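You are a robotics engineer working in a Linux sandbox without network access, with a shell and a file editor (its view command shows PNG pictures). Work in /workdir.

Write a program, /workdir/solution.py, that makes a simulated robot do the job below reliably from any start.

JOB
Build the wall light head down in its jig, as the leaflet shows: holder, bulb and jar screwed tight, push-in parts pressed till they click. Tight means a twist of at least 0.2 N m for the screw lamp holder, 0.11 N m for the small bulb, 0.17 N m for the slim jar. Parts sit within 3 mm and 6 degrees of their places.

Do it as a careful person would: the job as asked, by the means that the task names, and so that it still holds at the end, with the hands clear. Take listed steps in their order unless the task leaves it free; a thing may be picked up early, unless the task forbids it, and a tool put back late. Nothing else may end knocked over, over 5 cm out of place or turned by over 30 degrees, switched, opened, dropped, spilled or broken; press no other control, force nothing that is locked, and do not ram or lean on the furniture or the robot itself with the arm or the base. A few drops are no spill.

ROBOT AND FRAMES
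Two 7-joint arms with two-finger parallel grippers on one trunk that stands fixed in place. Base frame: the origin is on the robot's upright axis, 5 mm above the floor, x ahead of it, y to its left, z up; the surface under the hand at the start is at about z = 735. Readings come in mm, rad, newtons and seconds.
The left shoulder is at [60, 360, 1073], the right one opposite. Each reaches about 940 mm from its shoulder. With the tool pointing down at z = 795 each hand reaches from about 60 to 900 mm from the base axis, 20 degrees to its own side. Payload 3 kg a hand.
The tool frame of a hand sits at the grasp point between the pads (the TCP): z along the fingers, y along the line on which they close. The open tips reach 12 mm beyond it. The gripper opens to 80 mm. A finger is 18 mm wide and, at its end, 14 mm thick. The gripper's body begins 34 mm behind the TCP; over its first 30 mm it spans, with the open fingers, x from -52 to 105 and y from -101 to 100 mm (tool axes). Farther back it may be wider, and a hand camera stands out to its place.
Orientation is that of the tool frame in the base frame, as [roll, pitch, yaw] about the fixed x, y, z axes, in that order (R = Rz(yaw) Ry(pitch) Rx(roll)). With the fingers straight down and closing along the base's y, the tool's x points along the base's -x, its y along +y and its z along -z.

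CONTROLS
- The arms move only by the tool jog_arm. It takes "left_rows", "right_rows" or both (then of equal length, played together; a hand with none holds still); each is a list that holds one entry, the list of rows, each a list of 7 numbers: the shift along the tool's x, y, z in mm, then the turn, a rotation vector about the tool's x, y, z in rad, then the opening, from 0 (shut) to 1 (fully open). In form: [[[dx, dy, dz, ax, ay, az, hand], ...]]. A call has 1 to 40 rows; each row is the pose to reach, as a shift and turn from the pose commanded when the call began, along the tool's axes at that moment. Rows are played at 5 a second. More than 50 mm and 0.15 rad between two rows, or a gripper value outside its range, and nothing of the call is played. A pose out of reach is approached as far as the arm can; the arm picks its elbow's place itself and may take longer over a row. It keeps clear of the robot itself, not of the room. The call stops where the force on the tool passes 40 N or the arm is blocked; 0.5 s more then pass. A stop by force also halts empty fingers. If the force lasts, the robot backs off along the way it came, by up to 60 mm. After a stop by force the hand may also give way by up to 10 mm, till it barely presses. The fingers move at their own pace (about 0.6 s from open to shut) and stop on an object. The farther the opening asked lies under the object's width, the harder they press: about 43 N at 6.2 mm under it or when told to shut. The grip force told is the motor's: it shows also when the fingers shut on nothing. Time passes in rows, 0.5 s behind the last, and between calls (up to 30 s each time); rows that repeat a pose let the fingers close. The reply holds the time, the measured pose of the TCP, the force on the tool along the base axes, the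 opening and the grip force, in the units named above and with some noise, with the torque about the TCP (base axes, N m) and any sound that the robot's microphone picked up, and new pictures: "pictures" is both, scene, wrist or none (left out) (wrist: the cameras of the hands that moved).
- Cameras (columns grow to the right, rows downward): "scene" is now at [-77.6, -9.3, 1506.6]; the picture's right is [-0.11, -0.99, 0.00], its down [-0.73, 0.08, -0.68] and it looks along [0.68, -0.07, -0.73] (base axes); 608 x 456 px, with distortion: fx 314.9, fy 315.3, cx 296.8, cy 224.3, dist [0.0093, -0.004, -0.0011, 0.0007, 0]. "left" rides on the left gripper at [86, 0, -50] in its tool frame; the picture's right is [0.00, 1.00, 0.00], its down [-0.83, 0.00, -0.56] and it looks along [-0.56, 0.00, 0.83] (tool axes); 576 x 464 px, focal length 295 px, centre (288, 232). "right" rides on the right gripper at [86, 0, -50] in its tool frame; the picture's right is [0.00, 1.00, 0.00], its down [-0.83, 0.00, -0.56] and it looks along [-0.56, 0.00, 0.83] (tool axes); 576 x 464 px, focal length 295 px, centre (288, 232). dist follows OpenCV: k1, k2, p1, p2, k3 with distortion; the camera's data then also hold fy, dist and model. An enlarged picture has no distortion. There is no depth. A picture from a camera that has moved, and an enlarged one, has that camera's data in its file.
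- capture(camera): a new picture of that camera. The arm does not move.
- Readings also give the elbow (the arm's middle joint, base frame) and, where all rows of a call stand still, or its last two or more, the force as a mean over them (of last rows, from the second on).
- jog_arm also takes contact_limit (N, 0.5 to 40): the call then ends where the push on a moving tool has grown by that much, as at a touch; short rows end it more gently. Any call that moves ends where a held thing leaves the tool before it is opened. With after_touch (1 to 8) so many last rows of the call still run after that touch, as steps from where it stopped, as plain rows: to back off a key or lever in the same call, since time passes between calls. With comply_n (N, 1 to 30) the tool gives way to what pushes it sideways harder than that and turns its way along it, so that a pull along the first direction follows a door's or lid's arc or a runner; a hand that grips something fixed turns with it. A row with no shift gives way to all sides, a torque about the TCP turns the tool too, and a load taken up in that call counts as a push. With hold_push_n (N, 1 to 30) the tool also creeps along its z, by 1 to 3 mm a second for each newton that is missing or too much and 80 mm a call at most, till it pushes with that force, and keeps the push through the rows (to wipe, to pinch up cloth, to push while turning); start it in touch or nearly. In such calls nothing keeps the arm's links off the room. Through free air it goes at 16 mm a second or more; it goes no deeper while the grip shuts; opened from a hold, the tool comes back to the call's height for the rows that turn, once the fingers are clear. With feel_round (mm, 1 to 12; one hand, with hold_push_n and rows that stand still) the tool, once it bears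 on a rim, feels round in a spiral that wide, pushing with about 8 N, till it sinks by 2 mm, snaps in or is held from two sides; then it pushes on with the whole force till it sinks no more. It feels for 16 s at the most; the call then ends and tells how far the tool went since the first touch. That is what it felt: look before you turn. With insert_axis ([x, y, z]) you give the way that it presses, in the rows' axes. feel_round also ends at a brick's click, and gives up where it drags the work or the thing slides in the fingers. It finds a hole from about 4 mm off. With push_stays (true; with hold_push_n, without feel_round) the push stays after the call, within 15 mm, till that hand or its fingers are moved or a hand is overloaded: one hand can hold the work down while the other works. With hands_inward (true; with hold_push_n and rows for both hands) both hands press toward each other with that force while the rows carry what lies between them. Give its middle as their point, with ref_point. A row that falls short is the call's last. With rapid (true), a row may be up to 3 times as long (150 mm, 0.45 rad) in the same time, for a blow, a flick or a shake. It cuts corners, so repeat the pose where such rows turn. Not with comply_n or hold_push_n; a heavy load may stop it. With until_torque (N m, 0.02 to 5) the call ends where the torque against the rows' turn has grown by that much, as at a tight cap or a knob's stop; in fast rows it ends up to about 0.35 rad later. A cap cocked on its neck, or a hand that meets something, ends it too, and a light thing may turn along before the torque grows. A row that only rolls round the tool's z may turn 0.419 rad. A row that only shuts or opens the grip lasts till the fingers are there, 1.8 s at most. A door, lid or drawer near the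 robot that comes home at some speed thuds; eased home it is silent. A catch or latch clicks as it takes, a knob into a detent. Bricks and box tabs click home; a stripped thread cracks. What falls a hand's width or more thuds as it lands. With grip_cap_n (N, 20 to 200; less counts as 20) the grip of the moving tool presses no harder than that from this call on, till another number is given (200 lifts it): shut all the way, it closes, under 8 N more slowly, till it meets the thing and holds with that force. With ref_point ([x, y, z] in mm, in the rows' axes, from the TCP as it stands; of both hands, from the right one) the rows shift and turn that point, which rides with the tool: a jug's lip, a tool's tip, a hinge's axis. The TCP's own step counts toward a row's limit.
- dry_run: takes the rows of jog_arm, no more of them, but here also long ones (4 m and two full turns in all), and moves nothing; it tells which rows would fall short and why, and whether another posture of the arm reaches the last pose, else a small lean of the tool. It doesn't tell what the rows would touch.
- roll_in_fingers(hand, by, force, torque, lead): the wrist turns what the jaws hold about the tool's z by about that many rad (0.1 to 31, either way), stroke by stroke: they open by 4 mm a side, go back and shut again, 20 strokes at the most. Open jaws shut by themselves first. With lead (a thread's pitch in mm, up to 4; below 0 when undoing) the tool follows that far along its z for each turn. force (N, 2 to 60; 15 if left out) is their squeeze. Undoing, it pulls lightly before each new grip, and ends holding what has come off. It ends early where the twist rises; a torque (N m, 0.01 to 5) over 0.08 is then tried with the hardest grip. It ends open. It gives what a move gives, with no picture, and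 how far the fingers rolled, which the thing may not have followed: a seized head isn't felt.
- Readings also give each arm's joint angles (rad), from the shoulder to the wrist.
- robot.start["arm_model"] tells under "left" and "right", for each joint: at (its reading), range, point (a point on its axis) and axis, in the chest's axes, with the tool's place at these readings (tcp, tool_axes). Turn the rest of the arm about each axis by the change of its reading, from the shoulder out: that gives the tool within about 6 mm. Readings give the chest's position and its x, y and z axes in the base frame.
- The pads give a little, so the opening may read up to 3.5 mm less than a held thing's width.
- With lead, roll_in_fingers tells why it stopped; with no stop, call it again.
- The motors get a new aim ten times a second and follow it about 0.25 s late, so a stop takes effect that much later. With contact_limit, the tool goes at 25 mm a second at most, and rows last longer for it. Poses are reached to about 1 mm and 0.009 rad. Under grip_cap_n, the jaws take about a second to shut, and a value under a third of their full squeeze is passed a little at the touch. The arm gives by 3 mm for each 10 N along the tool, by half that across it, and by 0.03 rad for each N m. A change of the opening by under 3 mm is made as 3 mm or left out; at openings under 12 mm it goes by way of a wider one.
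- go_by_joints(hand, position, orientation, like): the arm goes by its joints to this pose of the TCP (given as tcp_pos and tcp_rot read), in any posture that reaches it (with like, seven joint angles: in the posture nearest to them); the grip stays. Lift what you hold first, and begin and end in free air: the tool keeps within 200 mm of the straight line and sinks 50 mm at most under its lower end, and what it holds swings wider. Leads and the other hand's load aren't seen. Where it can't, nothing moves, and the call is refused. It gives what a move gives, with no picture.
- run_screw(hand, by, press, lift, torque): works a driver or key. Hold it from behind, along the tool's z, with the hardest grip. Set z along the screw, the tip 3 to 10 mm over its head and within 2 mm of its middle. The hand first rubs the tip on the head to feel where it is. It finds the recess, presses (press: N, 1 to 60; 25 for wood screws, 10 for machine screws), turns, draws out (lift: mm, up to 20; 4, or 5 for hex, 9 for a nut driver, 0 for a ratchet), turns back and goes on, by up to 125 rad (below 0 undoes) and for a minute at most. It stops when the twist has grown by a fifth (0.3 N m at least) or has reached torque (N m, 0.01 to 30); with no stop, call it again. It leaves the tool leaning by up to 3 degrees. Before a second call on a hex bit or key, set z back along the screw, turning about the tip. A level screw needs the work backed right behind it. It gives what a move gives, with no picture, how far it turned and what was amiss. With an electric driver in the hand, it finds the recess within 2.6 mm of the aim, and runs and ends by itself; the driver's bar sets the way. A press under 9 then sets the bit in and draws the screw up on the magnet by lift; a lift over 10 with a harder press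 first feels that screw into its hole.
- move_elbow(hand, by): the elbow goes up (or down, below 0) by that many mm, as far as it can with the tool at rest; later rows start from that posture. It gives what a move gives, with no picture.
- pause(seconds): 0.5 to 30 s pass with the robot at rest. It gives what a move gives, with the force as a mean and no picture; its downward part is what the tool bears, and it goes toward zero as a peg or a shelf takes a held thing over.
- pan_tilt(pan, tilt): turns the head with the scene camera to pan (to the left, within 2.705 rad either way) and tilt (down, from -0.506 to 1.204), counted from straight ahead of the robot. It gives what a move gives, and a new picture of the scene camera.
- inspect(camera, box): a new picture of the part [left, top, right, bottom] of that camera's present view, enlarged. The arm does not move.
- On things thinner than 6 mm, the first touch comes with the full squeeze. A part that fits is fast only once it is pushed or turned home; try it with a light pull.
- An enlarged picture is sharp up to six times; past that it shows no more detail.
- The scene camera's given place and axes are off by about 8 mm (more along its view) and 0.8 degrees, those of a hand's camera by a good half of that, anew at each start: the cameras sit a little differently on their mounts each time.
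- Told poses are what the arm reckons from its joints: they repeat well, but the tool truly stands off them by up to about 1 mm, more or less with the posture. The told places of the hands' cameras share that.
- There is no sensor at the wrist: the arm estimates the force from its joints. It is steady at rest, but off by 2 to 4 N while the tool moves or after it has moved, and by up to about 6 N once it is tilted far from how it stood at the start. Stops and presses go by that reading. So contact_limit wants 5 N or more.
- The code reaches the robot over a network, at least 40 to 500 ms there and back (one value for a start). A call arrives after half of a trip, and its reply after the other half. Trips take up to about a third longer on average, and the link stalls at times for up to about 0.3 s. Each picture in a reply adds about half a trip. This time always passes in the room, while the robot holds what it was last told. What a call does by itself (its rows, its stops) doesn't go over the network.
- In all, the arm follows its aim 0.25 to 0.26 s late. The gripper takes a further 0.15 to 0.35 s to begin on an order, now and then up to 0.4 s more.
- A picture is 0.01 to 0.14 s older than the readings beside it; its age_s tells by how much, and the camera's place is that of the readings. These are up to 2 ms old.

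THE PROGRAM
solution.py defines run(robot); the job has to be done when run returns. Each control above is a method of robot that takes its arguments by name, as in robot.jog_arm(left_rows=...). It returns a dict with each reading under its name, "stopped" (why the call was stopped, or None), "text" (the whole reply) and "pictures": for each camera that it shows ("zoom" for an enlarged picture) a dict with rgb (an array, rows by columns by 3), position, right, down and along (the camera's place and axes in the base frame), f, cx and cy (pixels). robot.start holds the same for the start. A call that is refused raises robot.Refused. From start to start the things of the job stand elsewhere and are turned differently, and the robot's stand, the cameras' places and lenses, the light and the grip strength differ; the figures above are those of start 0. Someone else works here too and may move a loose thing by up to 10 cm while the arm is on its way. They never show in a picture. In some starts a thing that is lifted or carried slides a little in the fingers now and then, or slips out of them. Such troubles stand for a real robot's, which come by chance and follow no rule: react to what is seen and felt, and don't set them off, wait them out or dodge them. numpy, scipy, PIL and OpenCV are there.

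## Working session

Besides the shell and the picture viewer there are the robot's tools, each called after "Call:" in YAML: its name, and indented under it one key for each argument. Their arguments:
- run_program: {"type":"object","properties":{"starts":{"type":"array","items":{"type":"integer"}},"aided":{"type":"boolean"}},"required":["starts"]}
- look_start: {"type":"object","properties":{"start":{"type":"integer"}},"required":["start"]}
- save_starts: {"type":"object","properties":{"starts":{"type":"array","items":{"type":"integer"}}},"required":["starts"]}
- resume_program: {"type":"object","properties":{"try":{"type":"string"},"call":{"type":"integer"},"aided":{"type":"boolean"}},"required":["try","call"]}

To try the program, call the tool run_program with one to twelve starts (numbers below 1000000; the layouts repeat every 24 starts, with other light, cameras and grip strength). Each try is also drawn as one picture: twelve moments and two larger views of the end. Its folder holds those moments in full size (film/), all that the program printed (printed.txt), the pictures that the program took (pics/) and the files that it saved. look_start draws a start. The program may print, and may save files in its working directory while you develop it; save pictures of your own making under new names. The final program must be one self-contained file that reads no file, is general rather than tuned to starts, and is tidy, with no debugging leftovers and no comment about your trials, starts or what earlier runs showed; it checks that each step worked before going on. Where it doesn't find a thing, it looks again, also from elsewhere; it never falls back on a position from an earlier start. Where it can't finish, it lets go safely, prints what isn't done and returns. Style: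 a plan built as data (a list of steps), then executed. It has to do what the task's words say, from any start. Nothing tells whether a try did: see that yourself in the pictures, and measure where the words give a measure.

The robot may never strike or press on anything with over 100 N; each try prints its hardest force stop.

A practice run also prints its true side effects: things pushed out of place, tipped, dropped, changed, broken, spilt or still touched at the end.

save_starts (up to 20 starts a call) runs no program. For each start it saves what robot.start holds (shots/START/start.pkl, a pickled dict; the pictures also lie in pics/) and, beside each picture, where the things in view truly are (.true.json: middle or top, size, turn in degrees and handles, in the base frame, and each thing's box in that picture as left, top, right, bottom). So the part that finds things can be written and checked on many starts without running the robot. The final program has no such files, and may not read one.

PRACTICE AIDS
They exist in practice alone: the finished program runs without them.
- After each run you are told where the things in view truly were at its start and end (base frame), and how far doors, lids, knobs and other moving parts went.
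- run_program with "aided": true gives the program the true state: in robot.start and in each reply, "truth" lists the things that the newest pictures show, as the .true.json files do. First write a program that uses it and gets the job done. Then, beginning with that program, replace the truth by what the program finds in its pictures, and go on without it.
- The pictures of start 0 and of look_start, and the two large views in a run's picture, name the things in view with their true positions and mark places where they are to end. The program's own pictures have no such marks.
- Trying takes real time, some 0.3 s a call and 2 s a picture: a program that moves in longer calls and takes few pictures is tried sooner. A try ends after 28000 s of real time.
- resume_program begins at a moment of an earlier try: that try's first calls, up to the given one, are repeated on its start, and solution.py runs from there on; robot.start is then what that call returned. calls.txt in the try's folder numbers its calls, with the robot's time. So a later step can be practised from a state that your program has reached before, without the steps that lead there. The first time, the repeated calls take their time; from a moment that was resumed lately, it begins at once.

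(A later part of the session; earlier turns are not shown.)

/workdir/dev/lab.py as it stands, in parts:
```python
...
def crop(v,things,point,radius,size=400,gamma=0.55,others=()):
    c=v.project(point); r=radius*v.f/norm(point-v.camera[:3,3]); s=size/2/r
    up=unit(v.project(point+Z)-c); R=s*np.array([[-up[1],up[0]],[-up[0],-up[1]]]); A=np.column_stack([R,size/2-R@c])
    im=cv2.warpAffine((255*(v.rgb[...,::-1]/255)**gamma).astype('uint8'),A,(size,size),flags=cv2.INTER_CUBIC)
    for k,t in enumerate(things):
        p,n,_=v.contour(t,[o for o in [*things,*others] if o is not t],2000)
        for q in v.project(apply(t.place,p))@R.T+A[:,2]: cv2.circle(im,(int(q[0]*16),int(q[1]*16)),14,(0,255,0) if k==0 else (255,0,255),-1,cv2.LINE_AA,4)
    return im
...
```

```bash
cd /workdir && ./tx 015_start14 2859; ./rd-j 015_start14 left 2857-2861; ./rd-j 015_start14 right 2859; ls runs/015_start14/film; cat src/35_search.py | head -90
```

```text
2859 jog_arm {} t: 4293.8 ; stops so far: 1 ; stopped in row 17 (left hand): the arm was blocked (forearm on something outside); the commanded pose is now the measured one
2857 4287.7 [434.3 120.8 800.8] [2.62 0.0 1.972] F [-0.8 1.6 -0.3] w 12.0 [-0.138 0.391 0.717 2.522 -1.648 0.654 0.869]
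2859 4293.8 [490.0 228.0 842.1] [-2.445 0.415 1.972] F [2.8 -0.9 -1.1] w 12.0 [-1.033 0.826 1.093 2.258 -0.115 0.983 -1.138]
2861 4296.2 [495.0 233.1 843.6] [-2.335 0.461 2.004] F [4.1 -2.6 -0.2] w 12.0 [-1.026 0.897 1.072 2.178 -0.084 1.096 -1.178]
2859 4293.8 [505.3 -613.4 1049.4] [-3.141 -0.199 -3.141] F [-0.5 -0.7 -1.7] w 80.0 [-0.339 0.017 -0.147 2.075 -0.096 1.229 -0.445]
00_0s.png
01_71s.png
02_176s.png
03_347s.png
04_660s.png
05_997s.png
06_1511s.png
07_2097s.png
08_2760s.png
09_3221s.png
10_3759s.png
11_4302s.png


# ---------------------------------------------------------------- searching pictures for a shape

BEARINGS = 8


def ramp(value, zero, one):
    return np.clip((value - zero) / (one - zero), 0, 1)


def square(size):
    return np.ones((int(size) | 1,) * 2, np.uint8)


class Clues:
    """How well each spot of an overview suits each colour and each direction of edge."""

    def __init__(self, view):
        self.view = view
        red, green, blue = cv2.split(np.log(cv2.GaussianBlur(view.rgb.astype(np.float32), (0, 0), 1.3) + 8))
        tones = cv2.merge([green, red - green, green - blue])[::2, ::2]
        warm = tones[(tones[..., 1] > 0.04) & (tones[..., 2] > 0.08)]
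        light, redness, yellowness = cv2.split(tones - np.median(warm[::7] if len(warm) else tones[0], axis=0))
        self.warmth = redness + yellowness
        plain = ramp(self.warmth, -0.09, -0.19)
        colours = {WHITE: ramp(self.warmth, -0.05, -0.15) * ramp(light, -0.7, -0.2), STEEL: plain,
                   GREY: plain * ramp(light, 0.55, 0.3),
                   BLACK: np.maximum(plain * ramp(light, 0.25, 0), ramp(light, -1, -1.4)),
                   RED: ramp(redness - yellowness, 0.25, 0.45), BRASS: ramp(yellowness - redness, 0.14, 0.24),
                   ORANGE: ramp(np.minimum(redness, yellowness), 0.08, 0.2)}
        colours[WOOD] = colours[GLASS] = 1 - np.max(list(colours.values()), axis=0)
        self.colours = np.array([255 * colours[key] for key in sorted(colours)], np.uint8)
        slopes = [cv2.Sobel(tone, -1, 1, 0) + 1j * cv2.Sobel(tone, -1, 0, 1)
                  for tone in (1.6 * green, 5 * cv2.GaussianBlur(red - blue, (0, 0), 1.5))]
        squared = sum(slope ** 2 for slope in slopes)
        power = np.abs(squared) + 1e-9
        strength = power ** 2 / (power ** 2 + max(14 * np.median(power[::4, ::4]), 0.02) ** 2)
        self.edges = {0: [np.uint8(255 * strength * ramp(np.real(squared * np.exp(-2j * PI * k / BEARINGS)) / power,
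                                                         0.65, 0.88)) for k in range(BEARINGS)]}
        self.table = self.free = self.table_top()

    def table_top(self):
        """The hull of the large patches of wood."""
        wood = cv2.erode(np.uint8(self.colours[WOOD, ::4, ::4] > 200), square(3))
        patches = cv2.findContours(wood, cv2.RETR_EXTERNAL, cv2.CHAIN_APPROX_SIMPLE)[0]
        large = [patch for patch in patches if cv2.contourArea(patch) > 0.02 * wood.size]
        top = np.zeros_like(wood)
        if large:
            cv2.fillConvexPoly(top, cv2.convexHull(np.vstack(large)), 1)
        return cv2.dilate(top, square(3))[None]

    def near_edges(self, level):
        """For each direction, the strongest edge round each spot, in a picture shrunk by 2 ** level."""
        if level not in self.edges:
            size = 2 ** level
            self.edges[level] = np.array([cv2.blur(cv2.dilate(cv2.blur(edges, (3, 3)), square(1.5 * size)),
                                                   (size + 1, size + 1))[::size, ::size] for edges in self.edges[0]])
        return self.edges[level]

    def uncovered(self, things, height):
        """Where a level plane shows between the things and the hands, in a picture shrunk by 8."""
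        grid = np.stack(np.meshgrid(*(np.arange(0, side, 8) for side in self.view.size)), axis=-1)
        return np.uint8(self.view.sees(self.view.on_level(grid.reshape(-1, 2), height), things)).reshape(grid.shape[:2])

    def leave_out(self, things, height):
        self.free = cv2.erode(self.uncovered(things, height), square(3), borderValue=0) & self.table

    def mark_glass(self, boards, height):
        """Glass shows as a patch less warm than the table or the board behind it."""
        bare = self.uncovered(boards, height)
        shown = self.free[0] > 0
        board, table = (np.median([0, *self.warmth[::4, ::4][shown & (bare == kind)]]) for kind in (0, 1))
        usual = cv2.resize(np.where(bare, table, board), self.warmth.shape[::-1])
        self.colours[GLASS] = 255 * ramp(cv2.blur(self.warmth, (3, 3)) - usual, -0.015, -0.05)

    def read(self, maps, layers, pixels):
        scale = round(self.view.size[0] / maps.shape[2])
        column = np.clip((pixels[..., 0] / scale + 0.5).astype(int), 0, maps.shape[2] - 1)
        row = np.clip((pixels[..., 1] / scale + 0.5).astype(int), 0, maps.shape[1] - 1)
        return maps[layers, row, column]

    def loose(self, colour, pixels):
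        """How far pixels on the table show a colour that no known thing accounts for."""
        return self.read(self.colours, colour, pixels) / 255 * self.read(self.free, 0, pixels)

    def tally(self, shape, place, shifts, tolerance):
        """For each shift of a shape: outline found, outline in sight, colour found, colour in sight."""
        view = self.view
        local = inv(view.camera) @ place
```

```bash
cd /workdir && python3 -c "
from PIL import Image
im=Image.open('runs/015_start14/film.png'); print(im.size); w,h=im.size; im.crop((0,int(h*0.6),w,h)).save('v/a.png')"
```

```text
(1280, 1000)
```

View /workdir/v/a.png

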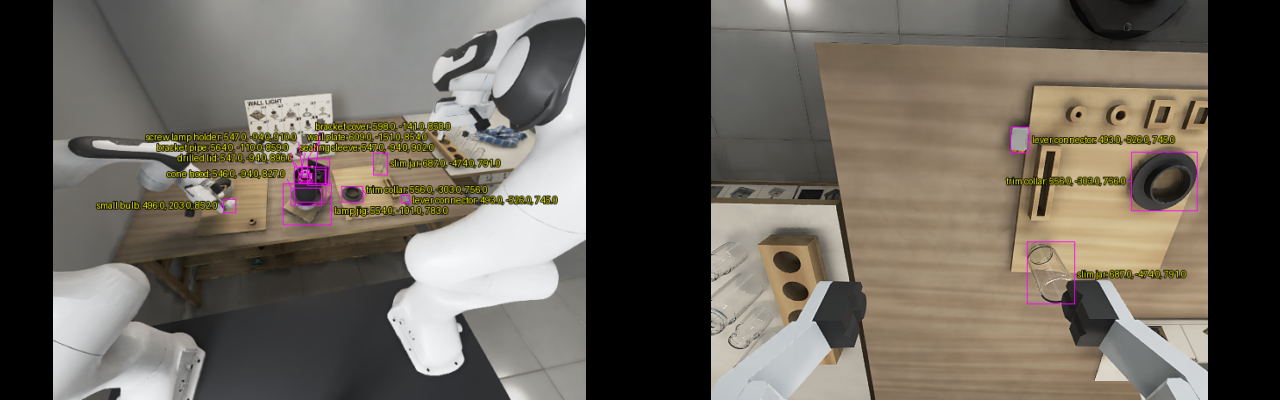

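```bash
cd /workdir && wc -l src/*.py && cat src/00_head.py src/25_plan.py src/40_kin.py
```

```text
   94 src/00_head.py
  230 src/10_shape.py
   64 src/20_parts.py
   26 src/25_plan.py
  182 src/30_fit.py
  191 src/35_search.py
   72 src/40_kin.py
  216 src/50_arm.py
   99 src/60_bench.py
  132 src/70_hands.py
  243 src/80_grasp.py
  325 src/90_build.py
 1874 total
"""Builds the wall light head down in its jig, in the order of the leaflet.

Lengths are in mm, angles in rad, and a pose is a 4 x 4 matrix in the base frame.
"""
import itertools
from collections import namedtuple

import cv2
import numpy as np
from scipy.spatial.transform import Rotation

cv2.setNumThreads(1)

PI = np.pi
DEG = PI / 180
X, Y, Z = np.eye(3)


class Trouble(Exception):
    """A step did not work out as it was tried."""


class Dropped(Trouble):
    """A part is no longer in the hand."""


# ---------------------------------------------------------------- poses

def unit(v):
    v = np.asarray(v, float)
    return v / np.maximum(np.linalg.norm(v, axis=-1, keepdims=True), 1e-12)


def norm(v):
    return float(np.linalg.norm(v))


def pose(position=(0, 0, 0), axes=None):
    out = np.eye(4)
    out[:3, 3] = position
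    if axes is not None:
        out[:3, :3] = axes[:3, :3]
    return out


def shift(x=0.0, y=0.0, z=0.0):
    return pose((x, y, z))


def turn(vector):
    return pose(axes=cv2.Rodrigues(np.asarray(vector, float))[0])


def turn_about(point, vector):
    return pose(point) @ turn(vector) @ pose(-np.asarray(point))


def rotvec(frame):
    return Rotation.from_matrix(frame[..., :3, :3]).as_rotvec()


def swing(a, b):
    """The shortest rotation vector that takes direction a to direction b."""
    axis = np.cross(a, b)
    return unit(axis) * np.arctan2(norm(axis), np.dot(a, b))


def inv(frame):
    return pose(-frame[:3, :3].T @ frame[:3, 3], frame[:3, :3].T)


def apply(frame, points):
    return np.asarray(points, float) @ frame[:3, :3].T + frame[:3, 3]


def gap(a, b):
    """Distance and angle between two poses."""
    return norm(a[:3, 3] - b[:3, 3]), norm(rotvec(inv(a) @ b))


def between(a, b, share):
    axes = a @ turn(share * rotvec(inv(a) @ b))
    return pose(a[:3, 3] + share * (b[:3, 3] - a[:3, 3]), axes)


def heading(frame):
    return np.arctan2(frame[1, 0], frame[0, 0])


def wrap(angle, period=2 * PI):
    return (angle + period / 2) % period - period / 2


DOWN = turn(PI * Y)


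# ---------------------------------------------------------------- the plan

# The part goes to the point at of its host. It is lined up at each of the offsets via on the way there, engages at
# the height entry, may be let go to slide the last fall by itself, and is pushed or screwed home over the last bite.
Step = namedtuple("Step", "part host at via entry fall bite torque lead", defaults=[0, 0, 0, 0])
PLAN = [
    Step("hood", "jig", (0, 0, 18.3), [(0, 0, 47)], 17.7),
    Step("disc", "hood", (0, 0, 52), [(0, 0, 107)], 98, fall=50),
    Step("spacer", "hood", (0, 0, 72), [(0, 0, 86)], 78, fall=6),
    Step("disc", "hood", (0, 0, 116), [(0, 0, 43)], 34, fall=3),
    Step("lid", "hood", (0, 0, 136), [(0, 0, 22)], 14, fall=3),
    Step("holder", "hood", (0, 0, 139), [(0, 0, 20)], 11, bite=10, torque=0.2, lead=1.5),
    Step("sleeve", "holder", (0, 0, 0), [(0, 0, 45)], 37, fall=3),
    Step("pipe", "hood", (0, 0, 52), [(0, 0, 130), (0, 0, 80)], 70, fall=10),
    Step("connector", "pipe", (68.5, 15, 22), [(0, 0, 22)], 10, fall=6, bite=4),
    Step("connector", "pipe", (68.5, -15, 22), [(0, 0, 22)], 10, fall=6, bite=4),
    Step("cover", "pipe", (69.4, 0, 34), [(0, 0, 27)], 6, fall=3, bite=4),
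    Step("grommet", "cover", (0, -14, 31), [(0, 0, 17)], 9, bite=6),
    Step("plate", "pipe", (83.3, 0, 0), [(3, 0, 68), (3, 0, 45)], 37, fall=3, bite=10),
    Step("pin", "plate", (-3, 19, 53), [(0, 0, 23)], 15, fall=6, bite=8),
    Step("bulb", "holder", (0, 0, 18), [(0, 0, 27)], 19, bite=12, torque=0.11, lead=2.8),
    Step("jar", "lid", (0, 0, 3), [(0, 0, 88), (0, 0, 32)], 12, bite=10, torque=0.17, lead=3),
    Step("collar", "pipe", (0, 0, 103), [(0, 0, 86)], 72, fall=28, bite=6),
]


# ---------------------------------------------------------------- the arm's joints

class Chain:
    """Forward and inverse kinematics of one arm, for many postures at once."""

    def __init__(self, model, chest):
        self.home = np.array(model["at"])
        self.low, self.high = np.array(model["range"]).T
        self.points = apply(chest, model["point"])
        self.axes = unit(model["axis"]) @ chest[:3, :3].T
        tool_axes = Rotation.from_matrix(np.array(model["tool_axes"]).T).as_matrix()
        self.tool = chest @ pose(model["tcp"], tool_axes)
        self.skew = np.array([np.cross(np.eye(3), axis) for axis in self.axes])
        self.easy = (self.low + self.high) / 2
        self.easy[[1, 3, 5]] = 0.2, 1.9, 1.1

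    def forward(self, joints):
        """Tool poses, joint points and joint axes for rows of joint angles."""
        change = np.atleast_2d(joints) - self.home
        count = len(change)
        sin, cos = np.sin(change)[..., None, None], np.cos(change)[..., None, None]
        turns = np.eye(3) + sin * self.skew + (1 - cos) * (self.skew @ self.skew)
        links = np.diff(np.vstack([self.points, self.tool[:3, 3]]), axis=0)
        frame, place = np.eye(3)[None], np.tile(self.points[0], (count, 1))
        points, axes = np.empty((2, count, 7, 3))
        for k in range(7):
            points[:, k], axes[:, k] = place, frame @ self.axes[k]
            frame = frame @ turns[:, k]
            place = place + frame @ links[k]
        tools = np.tile(np.eye(4), (count, 1, 1))
        tools[:, :3, :3], tools[:, :3, 3] = frame @ self.tool[:3, :3], place
        return tools, points, axes

    def track(self, goals, joints, rounds=24):
        """Joint angles that reach the goals from the given ones, and what each posture costs."""
        goals = np.asarray(goals).reshape(-1, 4, 4)
        joints = np.array(np.broadcast_to(joints, (len(goals), 7)))
        for k in range(rounds + 1):
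            tools, points, axes = self.forward(joints)
            miss = np.hstack([(goals[:, :3, 3] - tools[:, :3, 3]) / 400,
                              rotvec(goals[:, :3, :3] @ tools[:, :3, :3].swapaxes(1, 2))])
            if k == rounds:
                break
            lever = np.cross(axes, tools[:, None, :3, 3] - points) / 400
            jacobian = np.concatenate([lever, axes], axis=2).swapaxes(1, 2)
            wish = np.maximum(self.low + 0.45 - joints, 0) - np.maximum(joints - self.high + 0.45, 0)
            wish[:, 2] -= 0.25 * joints[:, 2]
            wish *= 0.8 * (k < rounds - 3)
            rest = miss[..., None] - jacobian @ wish[..., None]
            gram = jacobian @ jacobian.swapaxes(1, 2) + 0.002 * np.eye(6)
            step = wish + (jacobian.swapaxes(1, 2) @ np.linalg.solve(gram, rest))[..., 0]
            step /= np.maximum(np.abs(step).max(axis=1, keepdims=True) / 0.5, 1)
            joints = np.clip(joints + step, self.low, self.high)
        room = np.minimum(joints - self.low, self.high - joints)
        cost = (12 * (np.maximum(0.45 - room, 0) ** 2).sum(axis=1)
                + (joints - self.easy) ** 2 @ [0.03, 0.05, 0.5, 0.05, 0.08, 0.05, 0.02]
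                + 8 * np.maximum(0.85 - joints[:, 3], 0) ** 2
                + 8 * np.maximum(0.35 - joints[:, 5], 0) ** 2)
        return joints, np.where(np.linalg.norm(miss, axis=1) < 0.003, cost, np.inf)

    def solve(self, goals):
        """The easiest elbow-up posture for each goal, and its cost (infinite if out of reach)."""
        goals = np.asarray(goals).reshape(-1, 4, 4)
        reach = goals[:, :3, 3] - 200 * goals[:, :3, 2] - self.points[0]
        seeds = np.tile(self.easy, (2, len(goals), 1))
        seeds[..., 0] = np.arctan2(reach[:, 1], reach[:, 0]) * np.sign(self.axes[0, 2])
        seeds[..., 6] += [[-1.4], [1.4]]
        joints, cost = self.track(np.concatenate([goals, goals]), seeds.reshape(-1, 7))
        best = cost.reshape(2, -1).argmin(axis=0) * len(goals) + np.arange(len(goals))
        return joints[best], cost[best]
```

```bash
cd /workdir && cat src/50_arm.py src/70_hands.py
```

```text
# ---------------------------------------------------------------- the arms

PALM = Shape(Block(WHITE, (-22, 22), (-101, 101), (-64, -34)), Block(WHITE, (-32, 32), (-103, 103), (-108, -64)),
             Block(BLACK, (-53, -22), (-16, 16), (-80, -42)), Block(BLACK, (70, 106), (-22, 22), (-82, -38)),
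             Block(BLACK, (30, 95), (-20, 20), (-115, -78)),
             Lathe(WHITE, [(0, -260), (48, -260), (48, -108), (0, -108)]), step=5)
FINGER = Shape(Block(BLACK, (-9, 9), (0, 14), (-6, 12)), Block(WHITE, (-10.5, 10.5), (3, 20), (-18, -6)),
               Block(WHITE, (-10.5, 10.5), (6, 26), (-34, -18)), step=2)
OCTAGON = np.array([(0, -1), (0.42, -1), (1, -0.42), (1, 0.42), (0.42, 1), (0, 1)])
BALL, BERTH = (Shape(Lathe(WHITE, radius * OCTAGON), step=radius / 4.7) for radius in (66, 100))
WIDEST = 80.0
ROW_SHIFT, ROW_TURN = 45.0, 0.14


def divide(start, goal, step=ROW_SHIFT, angle=ROW_TURN):
    """Evenly spaced poses on the straight way from start to goal."""
    count = int(np.ceil(max(np.divide(gap(start, goal), (step, angle)).max(), 1)))
    return [between(start, goal, (k + 1) / count) for k in range(count)]


def paced(poses, pace):
    """As few rows as trace the way through the poses, at a share of the greatest speed."""
    fine = [step for a, b in zip(poses, poses[1:]) for step in divide(a, b, 5, 0.02)]
    rows = [poses[0]]
    for here, ahead in zip(fine, fine[1:]):
        if (np.divide(gap(rows[-1], ahead), (pace * ROW_SHIFT, ROW_TURN)) > 1).any():
            rows.append(here)
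    return rows[1:] + fine[-1:] * 2


def joined(first, second, axis):
    """Two pictures side by side, with the brighter one dimmed to match at the seam."""
    gain = np.median((np.take(first, -1, axis) + 1.0) / (np.take(second, 0, axis) + 1.0), axis=0)
    return np.concatenate([first * np.minimum(1 / gain, 1), second * np.minimum(gain, 1)], axis=axis)


def hand_at(tool, width):
    aside = shift(y=width / 2)
    return [Thing("finger", FINGER, tool @ aside), Thing("finger", FINGER, tool @ turn(PI * Z) @ aside),
            Thing("palm", PALM, tool)]


class Rig:
    """The robot with its newest readings; fastened is set when a part is heard to click or felt to be tight."""

    def __init__(self, robot):
        self.robot, self.state = robot, dict(robot.start)
        self.left, self.right = self.arms = Arm(self, "left", 1), Arm(self, "right", -1)
        self.left.other, self.right.other = self.right, self.left
        self.fastened = False

    def call(self, control, **arguments):
        holds = [arm.hold if arm.held else None for arm in self.arms]
        try:
            reply = getattr(self.robot, control)(**arguments)
            self.state.update(reply)
        except self.robot.Refused as refusal:
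            raise Trouble(f"{control} was refused: {refusal}") from refusal
        finally:
            for arm, hold in zip(self.arms, holds):
                if f"{arm.name}_rows" in arguments or arguments.get("hand") == arm.name:
                    arm.take_note(hold)
        self.fastened |= any(sign in reply["text"] for sign in ("snap", "click", "rose to the torque asked"))
        for arm in self.arms:
            if arm.held and (f"({arm.name} hand): the held thing left" in reply["text"] or arm.width < arm.held_width - 8):
                raise Dropped(f"the {arm.held.name} slipped out of the {arm.name} hand")
        return reply


class Arm:
    """One arm with its gripper and its camera."""

    def __init__(self, rig, name, side):
        self.rig, self.name, self.side = rig, name, side
        chest = pose(rig.state["chest position"], Rotation.from_matrix(np.array(rig.state["chest axes"]).T).as_matrix())
        self.chain = Chain(rig.state["arm_model"][name], chest)
        self.opening, self.other, self.mount = WIDEST, None, Offset()
        self.aim, self.held, self.held_width = self.pose, None, 0.0
        self.first = View(rig.state["pictures"][name], self.mount, Offset(), [])
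        self.told = inv(self.pose) @ self.first.told

    def read(self, key):
        return np.array(self.rig.state[f"{self.name}_{key}"], float)

    @property
    def pose(self):
        return pose(self.read("tcp_pos"), Rotation.from_euler("xyz", self.read("tcp_rot")).as_matrix())

    @property
    def joints(self):
        return self.read("joint angles")

    @property
    def width(self):
        return float(self.read("grip_width"))

    @property
    def eye(self):
        return (self.pose @ self.told)[:3, 3]

    @property
    def hold(self):
        """The tool's pose in the frame of the thing that it holds."""
        return inv(self.held.place) @ self.pose

    def links(self, tool, joints, ball=BALL):
        """Balls that cover the arm from its foot to the hand."""
        (own,), (points,), (axes,) = self.chain.forward(joints)
        upper = [*np.linspace(points[1] - 200 * Z, points[1], 3), *np.linspace(points[1], points[3], 4)[1:-1]]
        lower = [*np.linspace(points[3], points[5], 6)[:-1], points[5] + 45 * axes[5], points[5] - 45 * axes[5],
                 apply(own, -245 * Z)]
        return [Thing("arm", ball, pose(middle)) for middle in [*upper, *lower + (tool - own)[:3, 3]]]

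    def ground(self):
        """What the other arm has to keep off: the hand, its load, and a wide berth round the links."""
        return [part for part in self.body() if part.name != "arm"] + self.links(self.pose, self.joints, BERTH)

    def body(self, tool=None, joints=None):
        """The forearm, the hand and what it holds: as they stand, or with the tool at the given pose."""
        tool, joints = self.pose if tool is None else tool, self.joints if joints is None else joints
        carried = [self.held.at(tool @ inv(self.hold))] if self.held else []
        return hand_at(tool, max(self.width, self.opening)) + carried + self.links(tool, joints)

    def aimed(self, eye, bearing, tilt):
        """The tool pose that puts the camera at eye, facing the bearing; tilt makes it look more steeply down."""
        axes = turn(bearing * Z) @ turn(tilt * Y) @ DOWN
        return pose(eye - axes[:3, :3] @ self.told[:3, 3], axes)

    def rows(self, poses):
        steps = [inv(self.aim) @ goal for goal in poses]
        return {f"{self.name}_rows": [[[*step[:3, 3].tolist(), *rotvec(step).tolist(), float(self.opening / WIDEST)]
                                       for step in steps]]}

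    def would_meet(self, poses):
        """Whether the robot itself is in the way."""
        return "would meet" in self.rig.robot.dry_run(**self.rows(poses[:40]))["text"]

    def play(self, poses, **options):
        """Moves through the poses; returns the last reply."""
        for first in range(0, len(poses), 40):
            batch = poses[first:first + 40]
            rows, self.aim = self.rows(batch), batch[-1]
            reply = self.rig.call("jog_arm", **rows, **options)
            if reply["stopped"]:
                break
        return reply

    def take_note(self, hold):
        """After a call: reckons what pose is commanded, which the joints' friction hides, and where the load is."""
        close = np.less(gap(self.aim, self.pose), (1.6, 0.015)).all()
        self.aim = between(self.pose, self.aim, 0.65 * close)
        if self.held:
            self.held.place = self.pose @ inv(hold)

    def follow(self, poses, **options):
        reply = self.play(poses, **options)
        if reply["stopped"] or (np.array(gap(self.pose, poses[-1])) > (15, 0.1)).any():
            raise Trouble(f"the {self.name} hand fell short: {reply['stopped']}")

    def line(self, goal, step=20):
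        self.follow(divide(self.aim, goal, step))

    def creep(self, goal, way):
        """Comes up to goal along a direction, in ever shorter legs till the tool is well on that line."""
        for back in (2.5, 1.2, 0.5, 0):
            self.line(pose(-back * way) @ goal, 10)
            if norm(np.cross((goal - self.pose)[:3, 3], way)) < 0.4:
                break

    def probe(self, goal, force=7, step=4):
        """Moves towards goal till something is touched; returns how far it still is."""
        self.play(divide(self.aim, goal, step), contact_limit=force)
        return gap(self.pose, goal)[0]

    def grip(self, opening):
        self.opening = min(opening, WIDEST)
        self.play([self.aim] * 3)

    def sweep(self, goal):
        """Poses and postures on a straight line to goal, turning the way round that the joints allow."""
        joints, cost = self.chain.solve(goal)
        if np.isinf(cost[0]):
            raise Trouble(f"the {self.name} hand cannot reach there")
        count = max(gap(self.pose, goal)[0] / 25, np.abs(joints - self.joints).max() / 0.2)
        shares = np.linspace(0, 1, int(count) + 2)[:, None]
        postures = self.joints + shares * (joints - self.joints)
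        poses = self.chain.forward(postures)[0]
        poses[:, :3, 3] = self.pose[:3, 3] + shares * (goal - self.pose)[:3, 3]
        poses[0], poses[-1] = self.pose, goal
        return poses, postures

    def view(self, picture, slack):
        return View(picture, self.mount, slack, [part for arm in self.rig.arms for part in hand_at(arm.pose, arm.width)])

    def enlarge(self, box):
        return self.rig.call("inspect", camera=self.name, box=[int(edge) for edge in box])["pictures"]["zoom"]

    def overview(self):
        """All that the camera sees, put together from four enlarged quarters."""
        half = self.first.size // 2
        tiles = [[self.enlarge([*half * (i, j), *half * (i + 1, j + 1)]) for i in (0, 1)] for j in (0, 1)]
        upper, lower = (joined(left["rgb"], right["rgb"], 1) for left, right in tiles)
        return self.view({**tiles[0][0], "rgb": joined(upper, lower, 0)}, Offset())

    def close_ups(self, *balls):
        """Enlarged pictures of those balls, each a middle and a radius, that lie in the camera's field."""
        views, slack, size = [], Offset(), self.first.size
        for point, radius in balls:
            local = apply(inv(self.pose @ self.told @ self.mount.place), point)
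            half = size * np.clip(self.first.f * radius * norm(local) / max(local[2], 1) ** 2 / size[1], 1 / 11.5, 0.5)
            if local[2] > 20 and self.first.inside(self.first.pixels(local), -half[1] / 2):
                middle = np.clip(self.first.pixels(local), half, size - half)
                views.append(self.view(self.enlarge([*middle - half, *middle + half]), slack))
        return views


# ---------------------------------------------------------------- getting about and looking

MARGIN = 18.0

# Where the left camera stands from the jig for an overview, its bearing and its tilt; the right one mirrors them.
OUTLOOKS = [((-210, 130, 380), 0, 0.35), ((-270, 0, 250), 0, -0.45), ((-25, -150, 300), 1.4, 0), ((-20, 0, 330), 0, 0.5),
            ((60, 36, 300), -2.6, 0.2), ((-25, 150, 300), -1.4, 0), ((-30, 400, 330), -1.4, 0),
            ((-30, 300, 380), 0, 0.15), ((-210, 330, 380), 0, 0.4)]


def outward(bearing, elevation):
    return (turn(bearing * Z) @ turn(-elevation * Y))[:3, 0]


class Hands:
    """Takes the hands from place to place clear of everything, and looks with their cameras."""

    def __init__(self, rig, bench):
        self.rig, self.bench = rig, bench

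    def obstacles(self):
        return self.bench.besides(*(arm.held for arm in self.rig.arms))

    def route(self, arm, goal):
        """A way to goal over all that stands between, or None if the other arm is in the way."""
        poses, postures = arm.sweep(goal)
        obstacles, other = self.obstacles(), arm.other.ground()
        for tool, joints in zip(poses, postures):
            while room_between(arm.body(tool, joints), obstacles, MARGIN) < MARGIN:
                tool[2, 3] += 15
        heights = cv2.dilate(poses[:, 2, 3].copy(), np.ones(3)).ravel()
        poses[:, 2, 3] = np.minimum(np.maximum.accumulate(heights), np.maximum.accumulate(heights[::-1])[::-1])
        rooms = [room_between(arm.body(tool, joints), other, MARGIN) for tool, joints in zip(poses, postures)]
        rows = paced([arm.pose, *poses, goal], 0.6 if arm.held else 1.0)
        tight = min(rooms) < max(min(rooms[0], rooms[-1]) - 6, min(rooms[0], 4))
        return None if tight or arm.would_meet(rows) else rows

    def travel(self, arm, goal):
        route = self.route(arm, goal)
        if route is None:
            self.park(arm if arm.other.held else arm.other)
            route = self.route(arm, goal)
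        self.drive(arm, route)

    def drive(self, arm, route):
        if route is None:
            raise Trouble("the arms are in each other's way")
        arm.follow(route)

    def parking(self, arm):
        aside = max([400, *(arm.side * jig.place[1, 3] + 520 for jig in self.bench.named("jig"))])
        return arm.aimed(np.array([430, arm.side * aside, self.bench.height + 380]), 0, 0.2)

    def park(self, arm):
        if gap(arm.pose, self.parking(arm))[0] > 10:
            self.drive(arm, self.route(arm, self.parking(arm)))

    def overview(self, arm, eye, bearing, tilt):
        """The clues in an overview from about there; none if the arm cannot get there."""
        inward = unit((arm.chain.points[0] - eye) * (1, 1, 0))
        goals = [arm.aimed(eye + way * inward, bearing, tilt) for way in (0, 50, -50, 100, -100)]
        costs = arm.chain.solve(goals)[1] + 0.7 * np.arange(len(goals))
        if np.isinf(costs.min()):
            return []
        try:
            self.travel(arm, goals[costs.argmin()])
        except Trouble:
            return []
        return [Clues(arm.overview())]

    def find_jig(self):
        for arm in self.rig.arms:
            self.park(arm)
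        for x, arm in itertools.product((420, 520), self.rig.arms):
            clues = self.overview(arm, np.array([x, arm.side * 120, self.bench.height + 390]), 0, 0.3)
            if clues and self.bench.find("jig", clues, (620, 0), (230, 280), least=0.35):
                return
        raise Trouble("the jig was not found")

    def survey(self):
        """Takes overviews of the whole table with both cameras."""
        self.bench.clues = []
        for arm in self.rig.arms:
            self.park(arm.other)
            for eye, bearing, tilt in OUTLOOKS:
                eye = self.bench.jig.place[:3, 3] + np.multiply(eye, (1, arm.side, 1))
                self.bench.clues += self.overview(arm, eye, arm.side * bearing, tilt)

    def vantages(self, arm, points, eyes):
        """Tool poses and postures that show the points from another side than the eyes do, the best first."""
        target, hiding = points.mean(axis=0), self.bench.things + arm.other.body()[:3]
        spots = []
        for bearing, elevation, far in itertools.product(spread(0, 2 * PI, PI / 7), (0.25, 0.55, 0.95), (210, 310)):
            out = outward(bearing, elevation)
            across = min([norm(np.cross(out, unit(eye - target))) for eye in eyes], default=1)
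            spots.append((in_sight(target + far * out, points, hiding).mean() * min(across, 0.9) * (1 - far / 2000)
                          * (1 - 0.4 * abs(elevation - 0.55)), bearing, elevation, far))
        spots = sorted(spots, reverse=True)[:50]
        goals, costs = [], []
        for (worth, bearing, elevation, far), roll, dip in itertools.product(spots, (0, 0.9, -0.9, 1.8, -1.8, PI), (0, 0.4)):
            facing = turn(bearing * Z) @ turn(-(elevation + PI / 2) * Y) @ turn((roll - PI / 2) * Z) @ turn(dip * X)
            goals.append(pose(target + far * outward(bearing, elevation), facing) @ inv(arm.told))
            costs.append(5 * (1 - worth / max(spots[0][0], 0.01)))
        postures, effort = arm.chain.solve(goals)
        costs = costs + effort + 0.25 * np.abs(postures - arm.joints).max(axis=1)
        return [(goals[k], postures[k]) for k in costs.argsort() if np.isfinite(costs[k])]

    def watch(self, arm, points, eyes=(), keep_out=()):
        """Takes an empty hand to where its camera shows the points well; tells whether there is such a place."""
        obstacles = self.obstacles() + arm.other.ground() + list(keep_out)
        free = (goal for goal, joints in self.vantages(arm, points[sample(len(points), 40)], eyes)
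                if room_between(arm.body(goal, joints), obstacles, 1.5 * MARGIN) >= 1.5 * MARGIN)
        for goal in itertools.islice(free, 12):
            try:
                self.drive(arm, self.route(arm, goal))
                return True
            except Trouble:
                continue
        return False

    def close_ups(self, arm, thing, count, views=()):
        """Adds close-ups of a thing from so many more sides to the views."""
        views = list(views)
        for _ in range(count):
            if self.watch(arm, apply(thing.place, thing.shape.points), [view.camera[:3, 3] for view in views]):
                views += arm.close_ups((thing.middle, thing.shape.radius + 12))
        return views

    def nearer(self, point):
        return min(self.rig.arms, key=lambda arm: norm(point - arm.chain.points[0]))
```

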